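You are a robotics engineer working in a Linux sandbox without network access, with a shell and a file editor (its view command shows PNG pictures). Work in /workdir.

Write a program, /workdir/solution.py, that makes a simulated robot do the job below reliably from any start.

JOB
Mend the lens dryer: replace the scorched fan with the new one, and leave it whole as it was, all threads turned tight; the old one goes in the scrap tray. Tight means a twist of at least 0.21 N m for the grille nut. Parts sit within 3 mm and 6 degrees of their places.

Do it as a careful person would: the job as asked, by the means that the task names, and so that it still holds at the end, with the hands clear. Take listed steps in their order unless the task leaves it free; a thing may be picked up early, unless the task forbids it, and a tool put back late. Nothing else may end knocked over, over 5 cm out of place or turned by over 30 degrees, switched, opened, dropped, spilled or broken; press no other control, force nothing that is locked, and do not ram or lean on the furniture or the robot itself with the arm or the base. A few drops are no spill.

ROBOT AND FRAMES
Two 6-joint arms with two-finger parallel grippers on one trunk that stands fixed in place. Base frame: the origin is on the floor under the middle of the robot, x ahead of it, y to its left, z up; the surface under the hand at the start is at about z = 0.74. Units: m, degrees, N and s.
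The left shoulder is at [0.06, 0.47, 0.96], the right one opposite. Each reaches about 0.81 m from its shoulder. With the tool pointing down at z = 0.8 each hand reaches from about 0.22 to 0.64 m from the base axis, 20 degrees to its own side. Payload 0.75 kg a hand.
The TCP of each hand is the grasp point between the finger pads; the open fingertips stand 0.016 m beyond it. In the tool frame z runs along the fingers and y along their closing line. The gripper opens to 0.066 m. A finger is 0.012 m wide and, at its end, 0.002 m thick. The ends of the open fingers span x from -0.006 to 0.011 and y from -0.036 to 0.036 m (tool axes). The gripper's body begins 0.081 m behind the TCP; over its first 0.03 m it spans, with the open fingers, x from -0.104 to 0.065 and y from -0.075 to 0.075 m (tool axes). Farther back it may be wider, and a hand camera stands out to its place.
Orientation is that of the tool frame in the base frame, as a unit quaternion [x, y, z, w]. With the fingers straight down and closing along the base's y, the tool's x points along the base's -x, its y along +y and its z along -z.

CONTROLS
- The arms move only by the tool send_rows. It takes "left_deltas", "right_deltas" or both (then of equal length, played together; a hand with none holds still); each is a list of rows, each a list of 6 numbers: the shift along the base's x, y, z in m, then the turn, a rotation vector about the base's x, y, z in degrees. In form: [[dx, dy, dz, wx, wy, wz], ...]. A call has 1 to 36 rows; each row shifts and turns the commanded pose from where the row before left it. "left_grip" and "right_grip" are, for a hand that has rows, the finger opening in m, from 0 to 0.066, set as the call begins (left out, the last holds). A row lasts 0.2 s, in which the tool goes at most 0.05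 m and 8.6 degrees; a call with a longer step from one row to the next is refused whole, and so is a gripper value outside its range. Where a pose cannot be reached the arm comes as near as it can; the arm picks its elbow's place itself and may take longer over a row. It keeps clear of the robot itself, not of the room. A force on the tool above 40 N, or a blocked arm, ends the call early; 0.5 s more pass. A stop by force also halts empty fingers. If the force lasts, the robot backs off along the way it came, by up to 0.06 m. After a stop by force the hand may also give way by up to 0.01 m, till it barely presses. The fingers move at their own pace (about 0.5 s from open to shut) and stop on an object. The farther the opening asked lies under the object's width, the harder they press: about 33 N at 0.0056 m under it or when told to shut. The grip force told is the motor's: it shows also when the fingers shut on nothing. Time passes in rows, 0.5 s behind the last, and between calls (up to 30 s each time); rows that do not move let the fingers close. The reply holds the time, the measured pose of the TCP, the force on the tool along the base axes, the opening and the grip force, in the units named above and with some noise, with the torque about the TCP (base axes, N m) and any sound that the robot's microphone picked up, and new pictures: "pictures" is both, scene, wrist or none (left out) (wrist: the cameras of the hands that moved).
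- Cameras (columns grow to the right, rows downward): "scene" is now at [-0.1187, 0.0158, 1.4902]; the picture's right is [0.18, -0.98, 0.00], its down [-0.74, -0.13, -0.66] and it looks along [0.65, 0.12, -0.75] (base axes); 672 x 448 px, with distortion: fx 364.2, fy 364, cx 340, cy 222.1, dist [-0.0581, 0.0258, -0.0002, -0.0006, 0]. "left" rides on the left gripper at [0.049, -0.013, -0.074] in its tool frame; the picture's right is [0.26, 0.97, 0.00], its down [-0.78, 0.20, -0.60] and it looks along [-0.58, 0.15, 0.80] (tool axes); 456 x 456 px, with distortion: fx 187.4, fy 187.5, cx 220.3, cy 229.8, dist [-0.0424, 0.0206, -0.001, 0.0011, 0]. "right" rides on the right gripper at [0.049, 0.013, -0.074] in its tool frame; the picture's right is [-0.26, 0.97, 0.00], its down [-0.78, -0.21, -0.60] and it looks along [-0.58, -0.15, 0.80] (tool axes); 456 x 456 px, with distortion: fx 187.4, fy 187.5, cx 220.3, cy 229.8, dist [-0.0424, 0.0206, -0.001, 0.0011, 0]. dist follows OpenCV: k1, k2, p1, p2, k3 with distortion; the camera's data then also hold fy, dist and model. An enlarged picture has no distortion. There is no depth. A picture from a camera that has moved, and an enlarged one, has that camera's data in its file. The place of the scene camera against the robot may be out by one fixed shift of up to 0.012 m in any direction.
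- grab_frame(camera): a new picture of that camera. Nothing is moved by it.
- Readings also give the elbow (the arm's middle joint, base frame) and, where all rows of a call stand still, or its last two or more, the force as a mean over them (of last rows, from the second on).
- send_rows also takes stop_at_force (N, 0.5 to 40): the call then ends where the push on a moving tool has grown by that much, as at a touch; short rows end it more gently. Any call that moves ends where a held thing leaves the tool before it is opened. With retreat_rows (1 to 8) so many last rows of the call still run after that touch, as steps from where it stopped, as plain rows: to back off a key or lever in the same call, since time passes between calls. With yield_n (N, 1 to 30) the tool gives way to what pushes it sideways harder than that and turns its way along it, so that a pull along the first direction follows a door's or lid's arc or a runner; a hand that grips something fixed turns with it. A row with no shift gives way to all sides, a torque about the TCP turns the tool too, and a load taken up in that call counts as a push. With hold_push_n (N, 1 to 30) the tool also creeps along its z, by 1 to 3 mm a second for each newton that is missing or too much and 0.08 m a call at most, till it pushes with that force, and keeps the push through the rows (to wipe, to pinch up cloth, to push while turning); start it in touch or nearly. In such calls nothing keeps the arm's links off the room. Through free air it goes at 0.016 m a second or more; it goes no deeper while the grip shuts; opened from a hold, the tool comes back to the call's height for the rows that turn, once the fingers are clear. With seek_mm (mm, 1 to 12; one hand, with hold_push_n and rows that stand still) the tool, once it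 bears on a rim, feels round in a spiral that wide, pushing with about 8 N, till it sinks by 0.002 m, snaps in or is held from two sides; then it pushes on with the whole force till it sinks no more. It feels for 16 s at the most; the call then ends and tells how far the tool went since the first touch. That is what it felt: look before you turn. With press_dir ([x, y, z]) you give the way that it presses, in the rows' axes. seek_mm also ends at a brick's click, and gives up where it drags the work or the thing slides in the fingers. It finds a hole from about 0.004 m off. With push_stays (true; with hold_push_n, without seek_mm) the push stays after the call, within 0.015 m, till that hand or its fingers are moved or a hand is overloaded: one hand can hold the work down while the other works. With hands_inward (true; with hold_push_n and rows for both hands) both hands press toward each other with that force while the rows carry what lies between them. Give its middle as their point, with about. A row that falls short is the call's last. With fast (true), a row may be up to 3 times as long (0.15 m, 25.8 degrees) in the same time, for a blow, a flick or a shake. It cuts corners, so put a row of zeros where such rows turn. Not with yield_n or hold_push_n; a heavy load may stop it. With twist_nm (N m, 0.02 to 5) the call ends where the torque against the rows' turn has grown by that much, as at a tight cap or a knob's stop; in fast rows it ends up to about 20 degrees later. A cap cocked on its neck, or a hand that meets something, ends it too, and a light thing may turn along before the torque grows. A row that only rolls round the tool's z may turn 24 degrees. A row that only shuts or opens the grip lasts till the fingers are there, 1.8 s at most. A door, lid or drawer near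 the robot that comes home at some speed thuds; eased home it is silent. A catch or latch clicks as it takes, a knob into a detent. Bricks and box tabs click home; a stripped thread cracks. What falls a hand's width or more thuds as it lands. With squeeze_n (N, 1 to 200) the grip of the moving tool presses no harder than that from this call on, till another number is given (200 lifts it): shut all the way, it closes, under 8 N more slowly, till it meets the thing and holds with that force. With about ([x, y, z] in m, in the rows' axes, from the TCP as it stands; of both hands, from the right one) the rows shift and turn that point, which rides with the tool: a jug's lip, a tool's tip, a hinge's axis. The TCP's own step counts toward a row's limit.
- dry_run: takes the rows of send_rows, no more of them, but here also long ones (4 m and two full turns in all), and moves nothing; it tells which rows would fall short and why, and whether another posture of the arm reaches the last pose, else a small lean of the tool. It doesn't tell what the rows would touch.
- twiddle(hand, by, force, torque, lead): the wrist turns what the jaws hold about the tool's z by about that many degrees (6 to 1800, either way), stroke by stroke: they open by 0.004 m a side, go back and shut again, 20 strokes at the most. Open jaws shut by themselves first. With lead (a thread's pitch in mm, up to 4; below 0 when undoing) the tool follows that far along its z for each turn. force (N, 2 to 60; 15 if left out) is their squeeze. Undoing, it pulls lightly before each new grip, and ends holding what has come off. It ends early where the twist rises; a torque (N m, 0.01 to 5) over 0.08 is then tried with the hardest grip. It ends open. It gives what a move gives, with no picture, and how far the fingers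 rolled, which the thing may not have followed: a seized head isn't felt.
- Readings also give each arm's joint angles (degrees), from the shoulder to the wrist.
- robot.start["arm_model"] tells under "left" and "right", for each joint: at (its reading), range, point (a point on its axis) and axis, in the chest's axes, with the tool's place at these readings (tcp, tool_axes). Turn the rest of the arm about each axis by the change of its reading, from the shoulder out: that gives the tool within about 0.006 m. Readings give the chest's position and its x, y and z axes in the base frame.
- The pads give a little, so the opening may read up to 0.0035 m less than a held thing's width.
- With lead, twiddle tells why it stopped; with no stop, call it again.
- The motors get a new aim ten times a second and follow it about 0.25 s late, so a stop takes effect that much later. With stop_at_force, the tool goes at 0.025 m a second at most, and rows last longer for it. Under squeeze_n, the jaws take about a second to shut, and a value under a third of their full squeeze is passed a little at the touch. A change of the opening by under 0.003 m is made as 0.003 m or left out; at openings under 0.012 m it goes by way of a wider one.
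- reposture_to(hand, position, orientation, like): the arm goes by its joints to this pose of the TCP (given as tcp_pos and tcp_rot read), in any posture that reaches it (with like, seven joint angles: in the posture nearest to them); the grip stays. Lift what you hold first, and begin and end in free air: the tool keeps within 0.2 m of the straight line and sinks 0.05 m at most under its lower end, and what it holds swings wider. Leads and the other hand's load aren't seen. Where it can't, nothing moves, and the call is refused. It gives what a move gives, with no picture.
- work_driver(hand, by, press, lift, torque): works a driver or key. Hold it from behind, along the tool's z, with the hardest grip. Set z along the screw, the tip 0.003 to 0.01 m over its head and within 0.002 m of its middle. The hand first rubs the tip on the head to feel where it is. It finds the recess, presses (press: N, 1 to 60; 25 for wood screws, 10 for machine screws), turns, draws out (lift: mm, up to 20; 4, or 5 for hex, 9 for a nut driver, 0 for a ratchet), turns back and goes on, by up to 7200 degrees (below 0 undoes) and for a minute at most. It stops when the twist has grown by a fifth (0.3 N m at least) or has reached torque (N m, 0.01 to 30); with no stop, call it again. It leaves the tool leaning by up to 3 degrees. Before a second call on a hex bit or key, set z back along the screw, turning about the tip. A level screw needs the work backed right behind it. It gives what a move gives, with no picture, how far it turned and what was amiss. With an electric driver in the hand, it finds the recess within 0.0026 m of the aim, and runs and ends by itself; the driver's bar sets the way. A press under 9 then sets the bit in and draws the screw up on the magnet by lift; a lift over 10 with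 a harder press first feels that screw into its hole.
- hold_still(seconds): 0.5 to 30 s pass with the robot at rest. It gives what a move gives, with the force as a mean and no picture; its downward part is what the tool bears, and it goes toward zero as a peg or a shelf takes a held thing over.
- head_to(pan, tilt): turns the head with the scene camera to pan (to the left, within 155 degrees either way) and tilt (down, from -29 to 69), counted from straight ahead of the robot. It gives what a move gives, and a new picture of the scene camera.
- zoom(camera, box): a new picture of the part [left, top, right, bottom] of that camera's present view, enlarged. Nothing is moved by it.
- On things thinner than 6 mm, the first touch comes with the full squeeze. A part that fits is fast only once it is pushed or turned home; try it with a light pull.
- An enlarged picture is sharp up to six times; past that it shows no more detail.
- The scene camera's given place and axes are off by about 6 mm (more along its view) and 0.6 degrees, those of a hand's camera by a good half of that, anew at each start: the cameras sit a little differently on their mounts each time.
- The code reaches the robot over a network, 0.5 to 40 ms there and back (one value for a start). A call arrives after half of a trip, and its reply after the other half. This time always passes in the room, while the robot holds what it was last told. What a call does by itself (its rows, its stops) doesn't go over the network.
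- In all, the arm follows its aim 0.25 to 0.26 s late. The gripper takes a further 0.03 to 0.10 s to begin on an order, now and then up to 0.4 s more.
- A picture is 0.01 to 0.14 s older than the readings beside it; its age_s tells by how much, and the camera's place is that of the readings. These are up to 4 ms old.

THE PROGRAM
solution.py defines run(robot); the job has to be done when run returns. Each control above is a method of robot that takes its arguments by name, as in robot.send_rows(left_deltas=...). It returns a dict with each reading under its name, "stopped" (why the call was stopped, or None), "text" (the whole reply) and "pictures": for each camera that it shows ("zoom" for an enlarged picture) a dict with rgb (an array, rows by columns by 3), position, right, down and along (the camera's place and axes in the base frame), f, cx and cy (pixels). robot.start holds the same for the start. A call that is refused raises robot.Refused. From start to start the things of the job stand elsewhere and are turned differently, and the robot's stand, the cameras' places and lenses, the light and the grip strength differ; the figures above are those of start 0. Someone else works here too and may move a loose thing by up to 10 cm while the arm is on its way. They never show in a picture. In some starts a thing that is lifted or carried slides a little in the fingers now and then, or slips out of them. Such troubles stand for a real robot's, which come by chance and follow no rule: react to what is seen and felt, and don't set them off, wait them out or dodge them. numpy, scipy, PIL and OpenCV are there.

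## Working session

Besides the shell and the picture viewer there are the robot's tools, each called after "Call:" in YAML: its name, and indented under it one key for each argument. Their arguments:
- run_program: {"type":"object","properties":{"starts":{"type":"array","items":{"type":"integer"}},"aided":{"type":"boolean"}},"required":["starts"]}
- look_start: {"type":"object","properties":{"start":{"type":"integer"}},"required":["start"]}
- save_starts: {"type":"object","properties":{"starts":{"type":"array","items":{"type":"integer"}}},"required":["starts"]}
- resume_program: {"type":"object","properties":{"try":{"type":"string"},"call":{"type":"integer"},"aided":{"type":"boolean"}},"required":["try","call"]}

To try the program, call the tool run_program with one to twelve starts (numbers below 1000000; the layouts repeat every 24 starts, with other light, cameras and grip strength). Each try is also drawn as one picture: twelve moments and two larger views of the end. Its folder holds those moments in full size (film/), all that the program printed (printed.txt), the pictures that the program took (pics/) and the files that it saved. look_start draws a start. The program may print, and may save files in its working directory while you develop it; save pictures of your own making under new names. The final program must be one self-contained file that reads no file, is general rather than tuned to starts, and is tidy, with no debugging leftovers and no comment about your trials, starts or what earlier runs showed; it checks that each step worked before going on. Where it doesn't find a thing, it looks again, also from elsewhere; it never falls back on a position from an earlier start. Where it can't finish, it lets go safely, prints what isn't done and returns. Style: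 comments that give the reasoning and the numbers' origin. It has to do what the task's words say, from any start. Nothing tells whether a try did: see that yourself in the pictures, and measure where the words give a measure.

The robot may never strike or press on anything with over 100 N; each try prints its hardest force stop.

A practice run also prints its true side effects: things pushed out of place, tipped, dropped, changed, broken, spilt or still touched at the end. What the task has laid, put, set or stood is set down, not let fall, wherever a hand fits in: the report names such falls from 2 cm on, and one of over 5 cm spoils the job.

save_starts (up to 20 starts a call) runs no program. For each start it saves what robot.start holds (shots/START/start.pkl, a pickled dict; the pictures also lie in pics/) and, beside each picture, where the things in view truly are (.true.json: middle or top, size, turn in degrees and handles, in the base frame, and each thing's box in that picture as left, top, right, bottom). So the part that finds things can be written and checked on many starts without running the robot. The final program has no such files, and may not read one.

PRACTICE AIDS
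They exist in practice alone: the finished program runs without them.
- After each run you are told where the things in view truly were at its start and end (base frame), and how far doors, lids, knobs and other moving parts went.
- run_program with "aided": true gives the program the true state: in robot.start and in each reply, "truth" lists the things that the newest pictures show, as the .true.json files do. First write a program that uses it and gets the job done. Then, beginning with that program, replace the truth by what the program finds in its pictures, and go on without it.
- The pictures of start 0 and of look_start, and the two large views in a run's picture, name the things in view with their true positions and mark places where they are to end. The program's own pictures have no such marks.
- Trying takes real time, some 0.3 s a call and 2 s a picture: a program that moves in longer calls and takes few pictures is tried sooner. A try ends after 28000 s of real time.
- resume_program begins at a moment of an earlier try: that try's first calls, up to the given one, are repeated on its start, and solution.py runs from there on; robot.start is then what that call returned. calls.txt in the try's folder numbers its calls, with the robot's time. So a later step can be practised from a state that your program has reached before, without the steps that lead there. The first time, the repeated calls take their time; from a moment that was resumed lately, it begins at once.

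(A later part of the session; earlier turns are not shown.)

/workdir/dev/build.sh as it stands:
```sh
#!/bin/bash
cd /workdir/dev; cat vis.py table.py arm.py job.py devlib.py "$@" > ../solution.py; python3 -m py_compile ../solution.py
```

Call:
run_program:
  starts: [139,140,141,142,143,144,145,146,147,148,149,150]

```text
start 139: the program ran to its end; ended at 820 s after 384 calls; force stops 0; side effects: none; picture: runs/046_start139/film.png
truly, at the start (base frame, m): dryer base middle [0.363, 0.058, 0.795], turned -71.0 degrees; new fan middle [0.433, -0.128, 0.752], turned 128.0 degrees; fan shroud middle [0.362, 0.058, 0.794], turned -71.0 degrees; heater plate middle [0.362, 0.058, 0.815], turned -71.0 degrees; top grille middle [0.362, 0.058, 0.83], turned -71.0 degrees; grille nut middle [0.343, 0.115, 0.845], turned -71.0 degrees; grille nut middle [0.382, 0.001, 0.845], turned -71.0 degrees; scrap top [0.497, 0.34, 0.744], turned -90.0 degrees; scrap tray middle [0.497, 0.34, 0.752], turned -90.0 degrees
truly, at the end (base frame, m): dryer base middle [0.361, 0.057, 0.795], turned -72.0 degrees; new fan middle [0.433, -0.128, 0.752], turned 128.0 degrees; fan shroud middle [0.361, 0.057, 0.794], turned -72.0 degrees; heater plate middle [0.361, 0.057, 0.815], turned -72.0 degrees; top grille middle [0.339, 0.062, 0.83], turned -66.0 degrees; grille nut middle [0.442, 0.202, 0.747], turned 176.0 degrees; grille nut middle [0.28, -0.074, 0.747], turned -144.0 degrees; scrap top [0.497, 0.34, 0.744], turned -90.0 degrees; yellow show sunglasses left temple middle [0.37, -0.671, 0.767], turned to -0.0 degrees (shut 88.0, open 0.0); scrap tray middle [0.497, 0.34, 0.752], turned -90.0 degrees; show sunglasses middle [0.297, -0.74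, 0.762], turned -90.0 degrees; season sign middle [0.492, -0.74, 0.767], turned -90.0 degrees; yellow show sunglasses right temple middle [0.373, -0.809, 0.767], turned to 0.0 degrees (shut 88.0, open 0.0); small mirror middle [0.542, -0.74, 0.784], turned -90.0 degrees; sign holder middle [0.517, -0.74, 0.749], turned -90.0 degrees; teal show sunglasses left temple middle [0.32, -0.846, 0.766], turned to -0.0 degrees (shut 88.0, open 0.0)
truly, parts that move: yellow show sunglasses left temple turns from 88 (shut) to 0 (open) degrees: -0 at the start, -0 to -0 on the way, -0 at the end; yellow show sunglasses right temple turns from 88 (shut) to 0 (open) degrees: 0 at the start, 0 to 0 on the way, 0 at the end; teal show sunglasses left temple turns from 88 (shut) to 0 (open) degrees: -0 at the start, -0 to -0 on the way, -0 at the end
Trouble: the left arm was stopped: stopped in row 6 (left hand): the held thing left the tool; the commanded pose is now the measured one.
Trouble: the fingers met something on their way to the top grille.
Trouble: the dryer is nowhere to be seen.
Trouble: the dryer is nowhere to be seen.
Trouble: the dryer is nowhere to be seen.
Trouble: the dryer is nowhere to be seen.
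Trouble: the dryer is nowhere to be seen.
Trouble: the dryer is nowhere to be seen.
Trouble: the dryer is nowhere to be seen.
Trouble: the dryer is nowhere to be seen.
Trouble: the dryer is nowhere to be seen.
Trouble: the dryer is nowhere to be seen.
Not done: the scorched fan is not in the scrap tray.
Not done: the new fan is not fitted.
Not done: the top grille is not fitted.
Not done: the first grille nut is not fitted.
Not done: the second grille nut is not fitted.
Not done: the first grille nut was not turned tight.
Not done: the second grille nut was not turned tight.

start 140: the program ran to its end; ended at 692 s after 430 calls; force stops 0; side effects: none; picture: runs/046_start140/film.png
truly, at the start (base frame, m): dryer base middle [0.385, 0.099, 0.795], turned -91.0 degrees; new fan middle [0.379, -0.097, 0.752], turned 154.0 degrees; fan shroud middle [0.385, 0.099, 0.794], turned -91.0 degrees; heater plate middle [0.385, 0.099, 0.815], turned -91.0 degrees; top grille middle [0.385, 0.099, 0.83], turned -91.0 degrees; grille nut middle [0.386, 0.159, 0.845], turned -91.0 degrees; grille nut middle [0.384, 0.039, 0.845], turned -91.0 degrees; scrap top [0.447, 0.34, 0.744], turned -90.0 degrees; scrap tray middle [0.447, 0.34, 0.752], turned -90.0 degrees; leaflet middle [0.633, 0.023, 0.873], turned -80.0 degrees
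truly, at the end (base frame, m): dryer base middle [0.368, 0.1, 0.795], turned -92.0 degrees; new fan middle [0.285, -0.469, 0.752], turned 108.0 degrees; fan shroud middle [0.375, 0.514, 0.754], turned -92.0 degrees; heater plate middle [0.615, 0.391, 0.747], turned -93.0 degrees; top grille middle [0.301, 0.379, 0.747], turned -92.0 degrees; grille nut middle [0.291, -0.033, 0.747], turned 71.0 degrees; grille nut middle [0.326, 0.255, 0.747], turned 132.0 degrees; scorched fan middle [0.446, 0.341, 0.756], turned -42.0 degrees; scrap top [0.447, 0.34, 0.744], turned -90.0 degrees; yellow show sunglasses left temple middle [0.32, -0.671, 0.767], turned to -0.0 degrees (shut 88.0, open 0.0); show sunglasses middle [0.247, -0.74, 0.762], turned -90.0 degrees; season sign middle [0.442, -0.74, 0.767], turned -90.0 degrees; scrap tray middle [0.447, 0.34, 0.752], turned -90.0 degrees; sign holder middle [0.467, -0.74, 0.749], turned -90.0 degrees; small mirror middle [0.492, -0.74, 0.784], turned -90.0 degrees; yellow show sunglasses right temple middle [0.323, -0.809, 0.767], turned to 0.0 degrees (shut 88.0, open 0.0)
truly, parts that move: yellow show sunglasses left temple turns from 88 (shut) to 0 (open) degrees: -0 at the start, -0 to -0 on the way, -0 at the end; yellow show sunglasses right temple turns from 88 (shut) to 0 (open) degrees: 0 at the start, 0 to 0 on the way, 0 at the end; teal show sunglasses left temple turns from 88 (shut) to 0 (open) degrees: -0 at the start, -0 to -0 on the way, -0 at the end
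Trouble: the right hand cannot hold the new fan at [0.37 0.1 ].
Trouble: there is no room to lay the new fan down.
Trouble: there is no room to lay the new fan down.
Trouble: there is no room to lay the new fan down.
Trouble: there is no room to lay the new fan down.
Trouble: there is no room to lay the new fan down.
Trouble: there is no room to lay the new fan down.
Trouble: there is no room to lay the new fan down.
Trouble: there is no room to lay the new fan down.
Trouble: there is no room to lay the new fan down.
Trouble: there is no room to lay the new fan down.
Not done: the new fan is not fitted.
Not done: the fan shroud is not fitted.
Not done: the heater plate is not fitted.
Not done: the top grille is not fitted.
Not done: the first grille nut is not fitted.
Not done: the second grille nut is not fitted.
Not done: the first grille nut was not turned tight.
Not done: the second grille nut was not turned tight.

start 141: the program ran to its end; ended at 1026 s after 689 calls; force stops 0; side effects: none; picture: runs/046_start141/film.png
truly, at the start (base frame, m): dryer base middle [0.38, -0.003, 0.795], turned -63.0 degrees; new fan middle [0.44, -0.214, 0.752], turned 66.0 degrees; fan shroud middle [0.379, -0.003, 0.794], turned -63.0 degrees; heater plate middle [0.379, -0.003, 0.815], turned -63.0 degrees; top grille middle [0.379, -0.003, 0.83], turned -63.0 degrees; grille nut middle [0.352, 0.051, 0.845], turned -63.0 degrees; grille nut middle [0.407, -0.056, 0.845], turned -63.0 degrees; scrap top [0.547, 0.34, 0.744], turned -90.0 degrees; leaflet middle [0.672, -0.077, 0.873], turned -103.0 degrees; scrap tray middle [0.547, 0.34, 0.752], turned -90.0 degrees
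truly, at the end (base frame, m): dryer base middle [0.38, -0.005, 0.795], turned -63.0 degrees; fan shroud middle [0.379, -0.005, 0.794], turned -63.0 degrees; heater plate middle [0.38, -0.006, 0.815], turned -63.0 degrees; top grille middle [0.379, -0.005, 0.83], turned -63.0 degrees; grille nut middle [0.353, 0.048, 0.845], turned 158.0 degrees; grille nut middle [0.407, -0.059, 0.845], turned -138.0 degrees; scorched fan middle [0.548, 0.338, 0.756], turned -21.0 degrees; scrap top [0.547, 0.34, 0.744], turned -90.0 degrees; yellow show sunglasses left temple middle [0.42, -0.671, 0.767], turned to -0.0 degrees (shut 88.0, open 0.0); show sunglasses middle [0.347, -0.74, 0.762], turned -90.0 degrees; scrap tray middle [0.547, 0.34, 0.752], turned -90.0 degrees; yellow show sunglasses right temple middle [0.423, -0.809, 0.767], turned to 0.0 degrees (shut 88.0, open 0.0); season sign middle [0.542, -0.74, 0.767], turned -90.0 degrees
truly, parts that move: yellow show sunglasses left temple turns from 88 (shut) to 0 (open) degrees: -0 at the start, -0 to -0 on the way, -0 at the end; yellow show sunglasses right temple turns from 88 (shut) to 0 (open) degrees: 0 at the start, 0 to 0 on the way, 0 at the end; teal show sunglasses left temple turns from 88 (shut) to 0 (open) degrees: -0 at the start, -0 to -0 on the way, -0 at the end
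Trouble: the first grille nut does not run down to the grille.
Trouble: the right arm was stopped: stopped in row 8 (right hand): the held thing left the tool; the commanded pose is now the measured one.
The dryer is mended; its nuts bore 0.37 and 0.33 N m.

start 142: the program ran to its end; ended at 926 s after 647 calls; force stops 0; side effects: none; picture: runs/046_start142/film.png
truly, at the start (base frame, m): dryer base middle [0.352, 0.048, 0.795], turned -30.0 degrees; new fan middle [0.401, -0.313, 0.752], turned 42.0 degrees; fan shroud middle [0.352, 0.048, 0.794], turned -30.0 degrees; heater plate middle [0.352, 0.048, 0.815], turned -30.0 degrees; top grille middle [0.352, 0.048, 0.83], turned -30.0 degrees; grille nut middle [0.3, 0.078, 0.845], turned -30.0 degrees; grille nut middle [0.404, 0.018, 0.845], turned -30.0 degrees; scrap top [0.447, 0.34, 0.744], turned -90.0 degrees; leaflet middle [0.581, 0.022, 0.873], turned -85.0 degrees; scrap tray middle [0.447, 0.34, 0.752], turned -90.0 degrees
truly, at the end (base frame, m): dryer base middle [0.355, 0.077, 0.795], turned -24.0 degrees; fan shroud middle [0.356, 0.076, 0.794], turned -24.0 degrees; heater plate middle [0.355, 0.077, 0.815], turned -24.0 degrees; top grille middle [0.355, 0.077, 0.83], turned -24.0 degrees; grille nut middle [0.3, 0.101, 0.845], turned -142.0 degrees; grille nut middle [0.41, 0.053, 0.845], turned -162.0 degrees; scorched fan middle [0.444, 0.341, 0.756], turned 18.0 degrees; scrap top [0.447, 0.34, 0.744], turned -90.0 degrees; yellow show sunglasses left temple middle [0.32, -0.671, 0.767], turned to -0.0 degrees (shut 88.0, open 0.0); scrap tray middle [0.447, 0.34, 0.752], turned -90.0 degrees; show sunglasses middle [0.247, -0.74, 0.762], turned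 -90.0 degrees; season sign middle [0.442, -0.74, 0.767], turned -90.0 degrees; small mirror middle [0.492, -0.74, 0.784], turned -90.0 degrees; sign holder middle [0.467, -0.74, 0.749], turned -90.0 degrees; yellow show sunglasses right temple middle [0.323, -0.809, 0.767], turned to 0.0 degrees (shut 88.0, open 0.0); teal show sunglasses left temple middle [0.27, -0.846, 0.766], turned to -0.0 degrees (shut 88.0, open 0.0)
truly, parts that move: yellow show sunglasses left temple turns from 88 (shut) to 0 (open) degrees: -0 at the start, -0 to -0 on the way, -0 at the end; yellow show sunglasses right temple turns from 88 (shut) to 0 (open) degrees: 0 at the start, 0 to 0 on the way, 0 at the end; teal show sunglasses left temple turns from 88 (shut) to 0 (open) degrees: -0 at the start, -0 to -0 on the way, -0 at the end
The dryer is mended; its nuts bore 0.38 and 0.34 N m.

start 143: the program ran to its end; ended at 993 s after 657 calls; force stops 0; side effects: none; picture: runs/046_start143/film.png
truly, at the start (base frame, m): dryer base middle [0.366, -0.024, 0.795], turned -70.0 degrees; new fan middle [0.5, -0.299, 0.752], turned -39.0 degrees; fan shroud middle [0.366, -0.024, 0.794], turned -70.0 degrees; heater plate middle [0.366, -0.024, 0.815], turned -70.0 degrees; top grille middle [0.366, -0.024, 0.83], turned -70.0 degrees; grille nut middle [0.345, 0.032, 0.845], turned -70.0 degrees; grille nut middle [0.387, -0.08, 0.845], turned -70.0 degrees; scrap top [0.547, 0.34, 0.744], turned -90.0 degrees; scrap tray middle [0.547, 0.34, 0.752], turned -90.0 degrees; leaflet middle [0.737, -0.026, 0.873], turned -85.0 degrees
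truly, at the end (base frame, m): dryer base middle [0.364, -0.018, 0.795], turned -68.0 degrees; fan shroud middle [0.364, -0.019, 0.794], turned -68.0 degrees; heater plate middle [0.364, -0.019, 0.815], turned -68.0 degrees; top grille middle [0.364, -0.018, 0.83], turned -68.0 degrees; grille nut middle [0.341, 0.037, 0.845], turned 117.0 degrees; grille nut middle [0.386, -0.074, 0.845], turned -46.0 degrees; scorched fan middle [0.545, 0.342, 0.756], turned -35.0 degrees; scrap top [0.547, 0.34, 0.744], turned -90.0 degrees; yellow show sunglasses left temple middle [0.42, -0.671, 0.767], turned to -0.0 degrees (shut 88.0, open 0.0); show sunglasses middle [0.347, -0.74, 0.762], turned -90.0 degrees; scrap tray middle [0.547, 0.34, 0.752], turned -90.0 degrees; yellow show sunglasses right temple middle [0.423, -0.809, 0.767], turned to 0.0 degrees (shut 88.0, open 0.0); season sign middle [0.542, -0.74, 0.767], turned -90.0 degrees
truly, parts that move: yellow show sunglasses left temple turns from 88 (shut) to 0 (open) degrees: -0 at the start, -0 to -0 on the way, -0 at the end; yellow show sunglasses right temple turns from 88 (shut) to 0 (open) degrees: 0 at the start, 0 to 0 on the way, 0 at the end; teal show sunglasses left temple turns from 88 (shut) to 0 (open) degrees: -0 at the start, -0 to -0 on the way, -0 at the end
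Trouble: the left arm was stopped: stopped in row 7 (left hand): the held thing left the tool; the commanded pose is now the measured one.
The dryer is mended; its nuts bore 0.35 and 0.35 N m.

start 144: the program ran to its end; ended at 998 s after 705 calls; force stops 0; side effects: none; picture: runs/046_start144/film.png
truly, at the start (base frame, m): dryer base middle [0.358, -0.028, 0.795], turned -138.0 degrees; new fan middle [0.529, 0.003, 0.752], turned -34.0 degrees; fan shroud middle [0.358, -0.028, 0.794], turned -138.0 degrees; heater plate middle [0.358, -0.028, 0.815], turned -138.0 degrees; top grille middle [0.358, -0.028, 0.83], turned -138.0 degrees; grille nut middle [0.403, 0.012, 0.845], turned -138.0 degrees; grille nut middle [0.313, -0.068, 0.845], turned -138.0 degrees; scrap top [0.547, 0.34, 0.744], turned -90.0 degrees; leaflet middle [0.73, -0.019, 0.873], turned -79.0 degrees; scrap tray middle [0.547, 0.34, 0.752], turned -90.0 degrees
truly, at the end (base frame, m): dryer base middle [0.353, -0.028, 0.795], turned -133.0 degrees; fan shroud middle [0.352, -0.028, 0.794], turned -133.0 degrees; heater plate middle [0.352, -0.028, 0.815], turned -133.0 degrees; top grille middle [0.352, -0.028, 0.83], turned -133.0 degrees; grille nut middle [0.393, 0.016, 0.845], turned 152.0 degrees; grille nut middle [0.312, -0.072, 0.845], turned 57.0 degrees; scorched fan middle [0.544, 0.342, 0.756], turned -39.0 degrees; scrap top [0.547, 0.34, 0.744], turned -90.0 degrees; yellow show sunglasses left temple middle [0.42, -0.671, 0.767], turned to -0.0 degrees (shut 88.0, open 0.0); show sunglasses middle [0.347, -0.74, 0.762], turned -90.0 degrees; scrap tray middle [0.547, 0.34, 0.752], turned -90.0 degrees; yellow show sunglasses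 right temple middle [0.423, -0.809, 0.767], turned to 0.0 degrees (shut 88.0, open 0.0); season sign middle [0.542, -0.74, 0.767], turned -90.0 degrees; teal show sunglasses left temple middle [0.37, -0.846, 0.766], turned to -0.0 degrees (shut 88.0, open 0.0); small mirror middle [0.592, -0.739, 0.784], turned -90.0 degrees; sign holder middle [0.567, -0.74, 0.749], turned -90.0 degrees
truly, parts that move: yellow show sunglasses left temple turns from 88 (shut) to 0 (open) degrees: -0 at the start, -0 to -0 on the way, -0 at the end; yellow show sunglasses right temple turns from 88 (shut) to 0 (open) degrees: 0 at the start, 0 to 0 on the way, 0 at the end; teal show sunglasses left temple turns from 88 (shut) to 0 (open) degrees: -0 at the start, -0 to -0 on the way, -0 at the end
Trouble: the right hand has lost its hold.
The dryer is mended; its nuts bore 0.37 and 0.35 N m.

start 145: the program ran to its end; ended at 957 s after 663 calls; force stops 0; side effects: none; picture: runs/046_start145/film.png
truly, at the start (base frame, m): dryer base middle [0.383, -0.014, 0.795], turned -78.0 degrees; new fan middle [0.449, -0.264, 0.752], turned 122.0 degrees; fan shroud middle [0.383, -0.014, 0.794], turned -78.0 degrees; heater plate middle [0.383, -0.014, 0.815], turned -78.0 degrees; top grille middle [0.383, -0.014, 0.83], turned -78.0 degrees; grille nut middle [0.371, 0.045, 0.845], turned -78.0 degrees; grille nut middle [0.396, -0.072, 0.845], turned -78.0 degrees; scrap top [0.497, 0.34, 0.744], turned -90.0 degrees; scrap tray middle [0.497, 0.34, 0.752], turned -90.0 degrees; leaflet middle [0.712, 0.031, 0.873], turned -86.0 degrees
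truly, at the end (base frame, m): dryer base middle [0.381, -0.015, 0.795], turned -79.0 degrees; fan shroud middle [0.381, -0.016, 0.794], turned -79.0 degrees; heater plate middle [0.381, -0.016, 0.815], turned -79.0 degrees; top grille middle [0.38, -0.015, 0.83], turned -79.0 degrees; grille nut middle [0.37, 0.044, 0.845], turned 96.0 degrees; grille nut middle [0.392, -0.074, 0.845], turned -157.0 degrees; scorched fan middle [0.494, 0.334, 0.756], turned -30.0 degrees; scrap top [0.497, 0.34, 0.744], turned -90.0 degrees; yellow show sunglasses left temple middle [0.37, -0.671, 0.767], turned to -0.0 degrees (shut 88.0, open 0.0); scrap tray middle [0.497, 0.34, 0.752], turned -90.0 degrees; show sunglasses middle [0.297, -0.74, 0.762], turned -90.0 degrees; season sign middle [0.492, -0.74, 0.767], turned -90.0 degrees; small mirror middle [0.542, -0.74, 0.784], turned -90.0 degrees; yellow show sunglasses right temple middle [0.373, -0.809, 0.767], turned to 0.0 degrees (shut 88.0, open 0.0); sign holder middle [0.517, -0.74, 0.749], turned -90.0 degrees; teal show sunglasses left temple middle [0.32, -0.846, 0.766], turned to -0.0 degrees (shut 88.0, open 0.0)
truly, parts that move: yellow show sunglasses left temple turns from 88 (shut) to 0 (open) degrees: -0 at the start, -0 to -0 on the way, -0 at the end; yellow show sunglasses right temple turns from 88 (shut) to 0 (open) degrees: 0 at the start, 0 to 0 on the way, 0 at the end; teal show sunglasses left temple turns from 88 (shut) to 0 (open) degrees: -0 at the start, -0 to -0 on the way, -0 at the end
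The dryer is mended; its nuts bore 0.35 and 0.34 N m.

start 146: the program ran to its end; ended at 1122 s after 713 calls; force stops 0; side effects: none; picture: runs/046_start146/film.png
truly, at the start (base frame, m): dryer base middle [0.339, 0.017, 0.795], turned -118.0 degrees; new fan middle [0.37, -0.16, 0.752], turned 104.0 degrees; fan shroud middle [0.339, 0.017, 0.794], turned -118.0 degrees; heater plate middle [0.339, 0.017, 0.815], turned -118.0 degrees; top grille middle [0.339, 0.017, 0.83], turned -118.0 degrees; grille nut middle [0.367, 0.07, 0.845], turned -118.0 degrees; grille nut middle [0.311, -0.037, 0.845], turned -118.0 degrees; scrap top [0.497, 0.34, 0.744], turned -90.0 degrees; scrap tray middle [0.497, 0.34, 0.752], turned -90.0 degrees; leaflet middle [0.682, -0.082, 0.873], turned -84.0 degrees
truly, at the end (base frame, m): dryer base middle [0.332, 0.021, 0.795], turned -112.0 degrees; fan shroud middle [0.332, 0.021, 0.794], turned -112.0 degrees; heater plate middle [0.332, 0.021, 0.815], turned -112.0 degrees; top grille middle [0.331, 0.021, 0.83], turned -112.0 degrees; grille nut middle [0.354, 0.076, 0.845], turned 13.0 degrees; grille nut middle [0.309, -0.035, 0.845], turned -130.0 degrees; scorched fan middle [0.495, 0.345, 0.756], turned -41.0 degrees; scrap top [0.497, 0.34, 0.744], turned -90.0 degrees; yellow show sunglasses left temple middle [0.37, -0.671, 0.767], turned to -0.0 degrees (shut 88.0, open 0.0); scrap tray middle [0.497, 0.34, 0.752], turned -90.0 degrees; show sunglasses middle [0.297, -0.74, 0.762], turned -90.0 degrees; season sign middle [0.492, -0.74, 0.767], turned -90.0 degrees; yellow show sunglasses right temple middle [0.373, -0.809, 0.767], turned to 0.0 degrees (shut 88.0, open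 0.0); small mirror middle [0.542, -0.74, 0.784], turned -90.0 degrees; sign holder middle [0.517, -0.74, 0.749], turned -90.0 degrees; teal show sunglasses left temple middle [0.32, -0.846, 0.766], turned to -0.0 degrees (shut 88.0, open 0.0)
truly, parts that move: yellow show sunglasses left temple turns from 88 (shut) to 0 (open) degrees: -0 at the start, -0 to -0 on the way, -0 at the end; yellow show sunglasses right temple turns from 88 (shut) to 0 (open) degrees: 0 at the start, 0 to 0 on the way, 0 at the end; teal show sunglasses left temple turns from 88 (shut) to 0 (open) degrees: -0 at the start, -0 to -0 on the way, -0 at the end
Trouble: the right arm was stopped: stopped in row 7 (right hand): the held thing left the tool; the commanded pose is now the measured one.
The dryer is mended; its nuts bore 0.30 and 0.37 N m.

start 147: the program ran to its end; ended at 1027 s after 679 calls; force stops 0; side effects: none; picture: runs/046_start147/film.png
truly, at the start (base frame, m): dryer base middle [0.422, -0.058, 0.795], turned -60.0 degrees; new fan middle [0.311, -0.232, 0.752], turned 2.0 degrees; fan shroud middle [0.422, -0.058, 0.794], turned -60.0 degrees; heater plate middle [0.422, -0.058, 0.815], turned -60.0 degrees; top grille middle [0.422, -0.058, 0.83], turned -60.0 degrees; grille nut middle [0.392, -0.006, 0.845], turned -60.0 degrees; grille nut middle [0.453, -0.11, 0.845], turned -60.0 degrees; scrap top [0.547, 0.34, 0.744], turned -90.0 degrees; scrap tray middle [0.547, 0.34, 0.752], turned -90.0 degrees
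truly, at the end (base frame, m): dryer base middle [0.412, -0.046, 0.795], turned -60.0 degrees; new fan middle [0.412, -0.046, 0.794], turned 64.0 degrees; fan shroud middle [0.412, -0.047, 0.794], turned -60.0 degrees; heater plate middle [0.412, -0.047, 0.815], turned -60.0 degrees; top grille middle [0.412, -0.046, 0.83], turned -60.0 degrees; grille nut middle [0.382, 0.005, 0.845], turned 113.0 degrees; grille nut middle [0.442, -0.098, 0.845], turned -157.0 degrees; scorched fan middle [0.547, 0.34, 0.756], turned -36.0 degrees; scrap top [0.547, 0.34, 0.744], turned -90.0 degrees; yellow show sunglasses left temple middle [0.42, -0.671, 0.767], turned to -0.0 degrees (shut 88.0, open 0.0); show sunglasses middle [0.347, -0.74, 0.762], turned -90.0 degrees; scrap tray middle [0.547, 0.34, 0.752], turned -90.0 degrees; season sign middle [0.542, -0.74, 0.767], turned -90.0 degrees; yellow show sunglasses right temple middle [0.423, -0.809, 0.767], turned to 0.0 degrees (shut 88.0, open 0.0); small mirror middle [0.592, -0.74, 0.784], turned -90.0 degrees; teal show sunglasses left temple middle [0.37, -0.846, 0.766], turned to -0.0 degrees (shut 88.0, open 0.0)
truly, parts that move: yellow show sunglasses left temple turns from 88 (shut) to 0 (open) degrees: -0 at the start, -0 to -0 on the way, -0 at the end; yellow show sunglasses right temple turns from 88 (shut) to 0 (open) degrees: 0 at the start, 0 to 0 on the way, 0 at the end; teal show sunglasses left temple turns from 88 (shut) to 0 (open) degrees: -0 at the start, -0 to -0 on the way, -0 at the end
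Trouble: the new fan is not where it was.
The dryer is mended; its nuts bore 0.35 and 0.37 N m.

start 148: the program ran to its end; ended at 935 s after 635 calls; force stops 0; side effects: none; picture: runs/046_start148/film.png
truly, at the start (base frame, m): dryer base middle [0.365, 0.044, 0.795], turned -126.0 degrees; new fan middle [0.283, -0.293, 0.752], turned -113.0 degrees; fan shroud middle [0.365, 0.044, 0.794], turned -126.0 degrees; heater plate middle [0.365, 0.044, 0.815], turned -126.0 degrees; top grille middle [0.365, 0.044, 0.83], turned -126.0 degrees; grille nut middle [0.4, 0.092, 0.845], turned -126.0 degrees; grille nut middle [0.329, -0.005, 0.845], turned -126.0 degrees; scrap top [0.447, 0.34, 0.744], turned -90.0 degrees; scrap tray middle [0.447, 0.34, 0.752], turned -90.0 degrees; leaflet middle [0.634, -0.148, 0.873], turned -105.0 degrees
truly, at the end (base frame, m): dryer base middle [0.356, 0.042, 0.795], turned -121.0 degrees; fan shroud middle [0.356, 0.043, 0.794], turned -121.0 degrees; heater plate middle [0.357, 0.043, 0.815], turned -121.0 degrees; top grille middle [0.356, 0.042, 0.83], turned -121.0 degrees; grille nut middle [0.387, 0.094, 0.845], turned 35.0 degrees; grille nut middle [0.326, -0.009, 0.845], turned 48.0 degrees; scorched fan middle [0.446, 0.342, 0.756], turned -43.0 degrees; scrap top [0.447, 0.34, 0.744], turned -90.0 degrees; yellow show sunglasses left temple middle [0.32, -0.671, 0.767], turned to -0.0 degrees (shut 88.0, open 0.0); scrap tray middle [0.447, 0.34, 0.752], turned -90.0 degrees; show sunglasses middle [0.247, -0.74, 0.762], turned -90.0 degrees; season sign middle [0.442, -0.74, 0.767], turned -90.0 degrees; small mirror middle [0.492, -0.74, 0.784], turned -90.0 degrees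; sign holder middle [0.467, -0.74, 0.749], turned -90.0 degrees; yellow show sunglasses right temple middle [0.323, -0.809, 0.767], turned to 0.0 degrees (shut 88.0, open 0.0); teal show sunglasses left temple middle [0.27, -0.846, 0.766], turned to -0.0 degrees (shut 88.0, open 0.0)
truly, parts that move: yellow show sunglasses left temple turns from 88 (shut) to 0 (open) degrees: -0 at the start, -0 to -0 on the way, -0 at the end; yellow show sunglasses right temple turns from 88 (shut) to 0 (open) degrees: 0 at the start, 0 to 0 on the way, 0 at the end; teal show sunglasses left temple turns from 88 (shut) to 0 (open) degrees: -0 at the start, -0 to -0 on the way, -0 at the end
The dryer is mended; its nuts bore 0.33 and 0.34 N m.

start 149: the program ran to its end; ended at 942 s after 666 calls; force stops 0; side effects: none; picture: runs/046_start149/film.png
truly, at the start (base frame, m): dryer base middle [0.34, 0.012, 0.795], turned -79.0 degrees; new fan middle [0.401, -0.159, 0.752], turned 111.0 degrees; fan shroud middle [0.34, 0.012, 0.794], turned -79.0 degrees; heater plate middle [0.34, 0.012, 0.815], turned -79.0 degrees; top grille middle [0.34, 0.012, 0.83], turned -79.0 degrees; grille nut middle [0.328, 0.071, 0.845], turned -79.0 degrees; grille nut middle [0.352, -0.047, 0.845], turned -79.0 degrees; scrap top [0.497, 0.39, 0.744], turned -90.0 degrees; leaflet middle [0.65, 0.039, 0.873], turned -99.0 degrees; scrap tray middle [0.497, 0.39, 0.752], turned -90.0 degrees
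truly, at the end (base frame, m): dryer base middle [0.337, 0.014, 0.795], turned -78.0 degrees; fan shroud middle [0.337, 0.014, 0.794], turned -78.0 degrees; heater plate middle [0.337, 0.014, 0.815], turned -78.0 degrees; top grille middle [0.337, 0.015, 0.83], turned -78.0 degrees; grille nut middle [0.324, 0.073, 0.845], turned -134.0 degrees; grille nut middle [0.349, -0.044, 0.845], turned 116.0 degrees; scorched fan middle [0.496, 0.391, 0.756], turned -19.0 degrees; scrap top [0.497, 0.39, 0.744], turned -90.0 degrees; yellow show sunglasses left temple middle [0.37, -0.621, 0.767], turned to -0.0 degrees (shut 88.0, open 0.0); show sunglasses middle [0.297, -0.69, 0.762], turned -90.0 degrees; scrap tray middle [0.497, 0.39, 0.752], turned -90.0 degrees; season sign middle [0.492, -0.69, 0.767], turned -90.0 degrees; yellow show sunglasses right temple middle [0.373, -0.759, 0.767], turned to 0.0 degrees (shut 88.0, open 0.0); small mirror middle [0.542, -0.69, 0.784], turned -90.0 degrees; sign holder middle [0.517, -0.69, 0.749], turned -90.0 degrees; teal show sunglasses left temple middle [0.32, -0.796, 0.766], turned to -0.0 degrees (shut 88.0, open 0.0)
truly, parts that move: yellow show sunglasses left temple turns from 88 (shut) to 0 (open) degrees: -0 at the start, -0 to -0 on the way, -0 at the end; yellow show sunglasses right temple turns from 88 (shut) to 0 (open) degrees: 0 at the start, 0 to 0 on the way, 0 at the end; teal show sunglasses left temple turns from 88 (shut) to 0 (open) degrees: -0 at the start, -0 to -0 on the way, -0 at the end; pink show sunglasses left temple turns from 88 (shut) to 0 (open) degrees: -0 at the start, -0 to -0 on the way, -0 at the end
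The dryer is mended; its nuts bore 0.35 and 0.35 N m.

start 150: the program ran to its end; ended at 494 s after 310 calls; force stops 1, the hardest at 40 N; side effects: none; picture: runs/046_start150/film.png
truly, at the start (base frame, m): dryer base middle [0.39, -0.041, 0.795], turned -67.0 degrees; new fan middle [0.555, -0.311, 0.752], turned 147.0 degrees; fan shroud middle [0.39, -0.041, 0.794], turned -67.0 degrees; heater plate middle [0.39, -0.041, 0.815], turned -67.0 degrees; top grille middle [0.39, -0.041, 0.83], turned -67.0 degrees; grille nut middle [0.367, 0.014, 0.845], turned -67.0 degrees; grille nut middle [0.413, -0.096, 0.845], turned -67.0 degrees; scrap top [0.547, 0.34, 0.744], turned -90.0 degrees; scrap tray middle [0.547, 0.34, 0.752], turned -90.0 degrees; leaflet middle [0.663, -0.02, 0.873], turned -82.0 degrees
truly, at the end (base frame, m): dryer base middle [0.393, -0.037, 0.795], turned -63.0 degrees; new fan middle [0.555, -0.311, 0.752], turned 147.0 degrees; fan shroud middle [0.393, -0.037, 0.794], turned -63.0 degrees; heater plate middle [0.442, 0.225, 0.747], turned -63.0 degrees; top grille middle [0.33, 0.152, 0.747], turned -63.0 degrees; grille nut middle [0.426, 0.126, 0.747], turned 171.0 degrees; grille nut middle [0.298, -0.151, 0.747], turned -145.0 degrees; scorched fan middle [0.393, -0.037, 0.794], turned -62.0 degrees; scrap top [0.547, 0.34, 0.744], turned -90.0 degrees; yellow show sunglasses left temple middle [0.42, -0.671, 0.767], turned to -0.0 degrees (shut 88.0, open 0.0); show sunglasses middle [0.347, -0.74, 0.762], turned -90.0 degrees; scrap tray middle [0.547, 0.34, 0.752], turned -90.0 degrees; yellow show sunglasses right temple middle [0.423, -0.809, 0.767], turned to 0.0 degrees (shut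 88.0, open 0.0); season sign middle [0.542, -0.74, 0.767], turned -90.0 degrees; teal show sunglasses left temple middle [0.37, -0.846, 0.766], turned to -0.0 degrees (shut 88.0, open 0.0)
truly, parts that move: yellow show sunglasses left temple turns from 88 (shut) to 0 (open) degrees: -0 at the start, -0 to -0 on the way, -0 at the end; yellow show sunglasses right temple turns from 88 (shut) to 0 (open) degrees: 0 at the start, 0 to 0 on the way, 0 at the end; teal show sunglasses left temple turns from 88 (shut) to 0 (open) degrees: -0 at the start, -0 to -0 on the way, -0 at the end
Trouble: the left arm was stopped: stopped in row 1 (left hand): the force on the tool passed its limit at 40 N (the readings are from after the stop); the commanded pose is now the measured one.
Trouble: the heater plate does not lie in the fingers as it should.
Trouble: the heater plate does not lie in the fingers as it should.
Trouble: the heater plate does not lie in the fingers as it should.
Trouble: the heater plate does not lie in the fingers as it should.
Trouble: the heater plate does not lie in the fingers as it should.
Trouble: the heater plate does not lie in the fingers as it should.
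Trouble: the heater plate does not lie in the fingers as it should.
Trouble: the heater plate does not lie in the fingers as it should.
Trouble: the heater plate does not lie in the fingers as it should.
Not done: the scorched fan is not in the scrap tray.
Not done: the new fan is not fitted.
Not done: the heater plate is not fitted.
Not done: the top grille is not fitted.
Not done: the first grille nut is not fitted.
Not done: the second grille nut is not fitted.
Not done: the first grille nut was not turned tight.
Not done: the second grille nut was not turned tight.
```

```bash
cd /workdir/dev; ./build.sh
```

```text
(no output)
```

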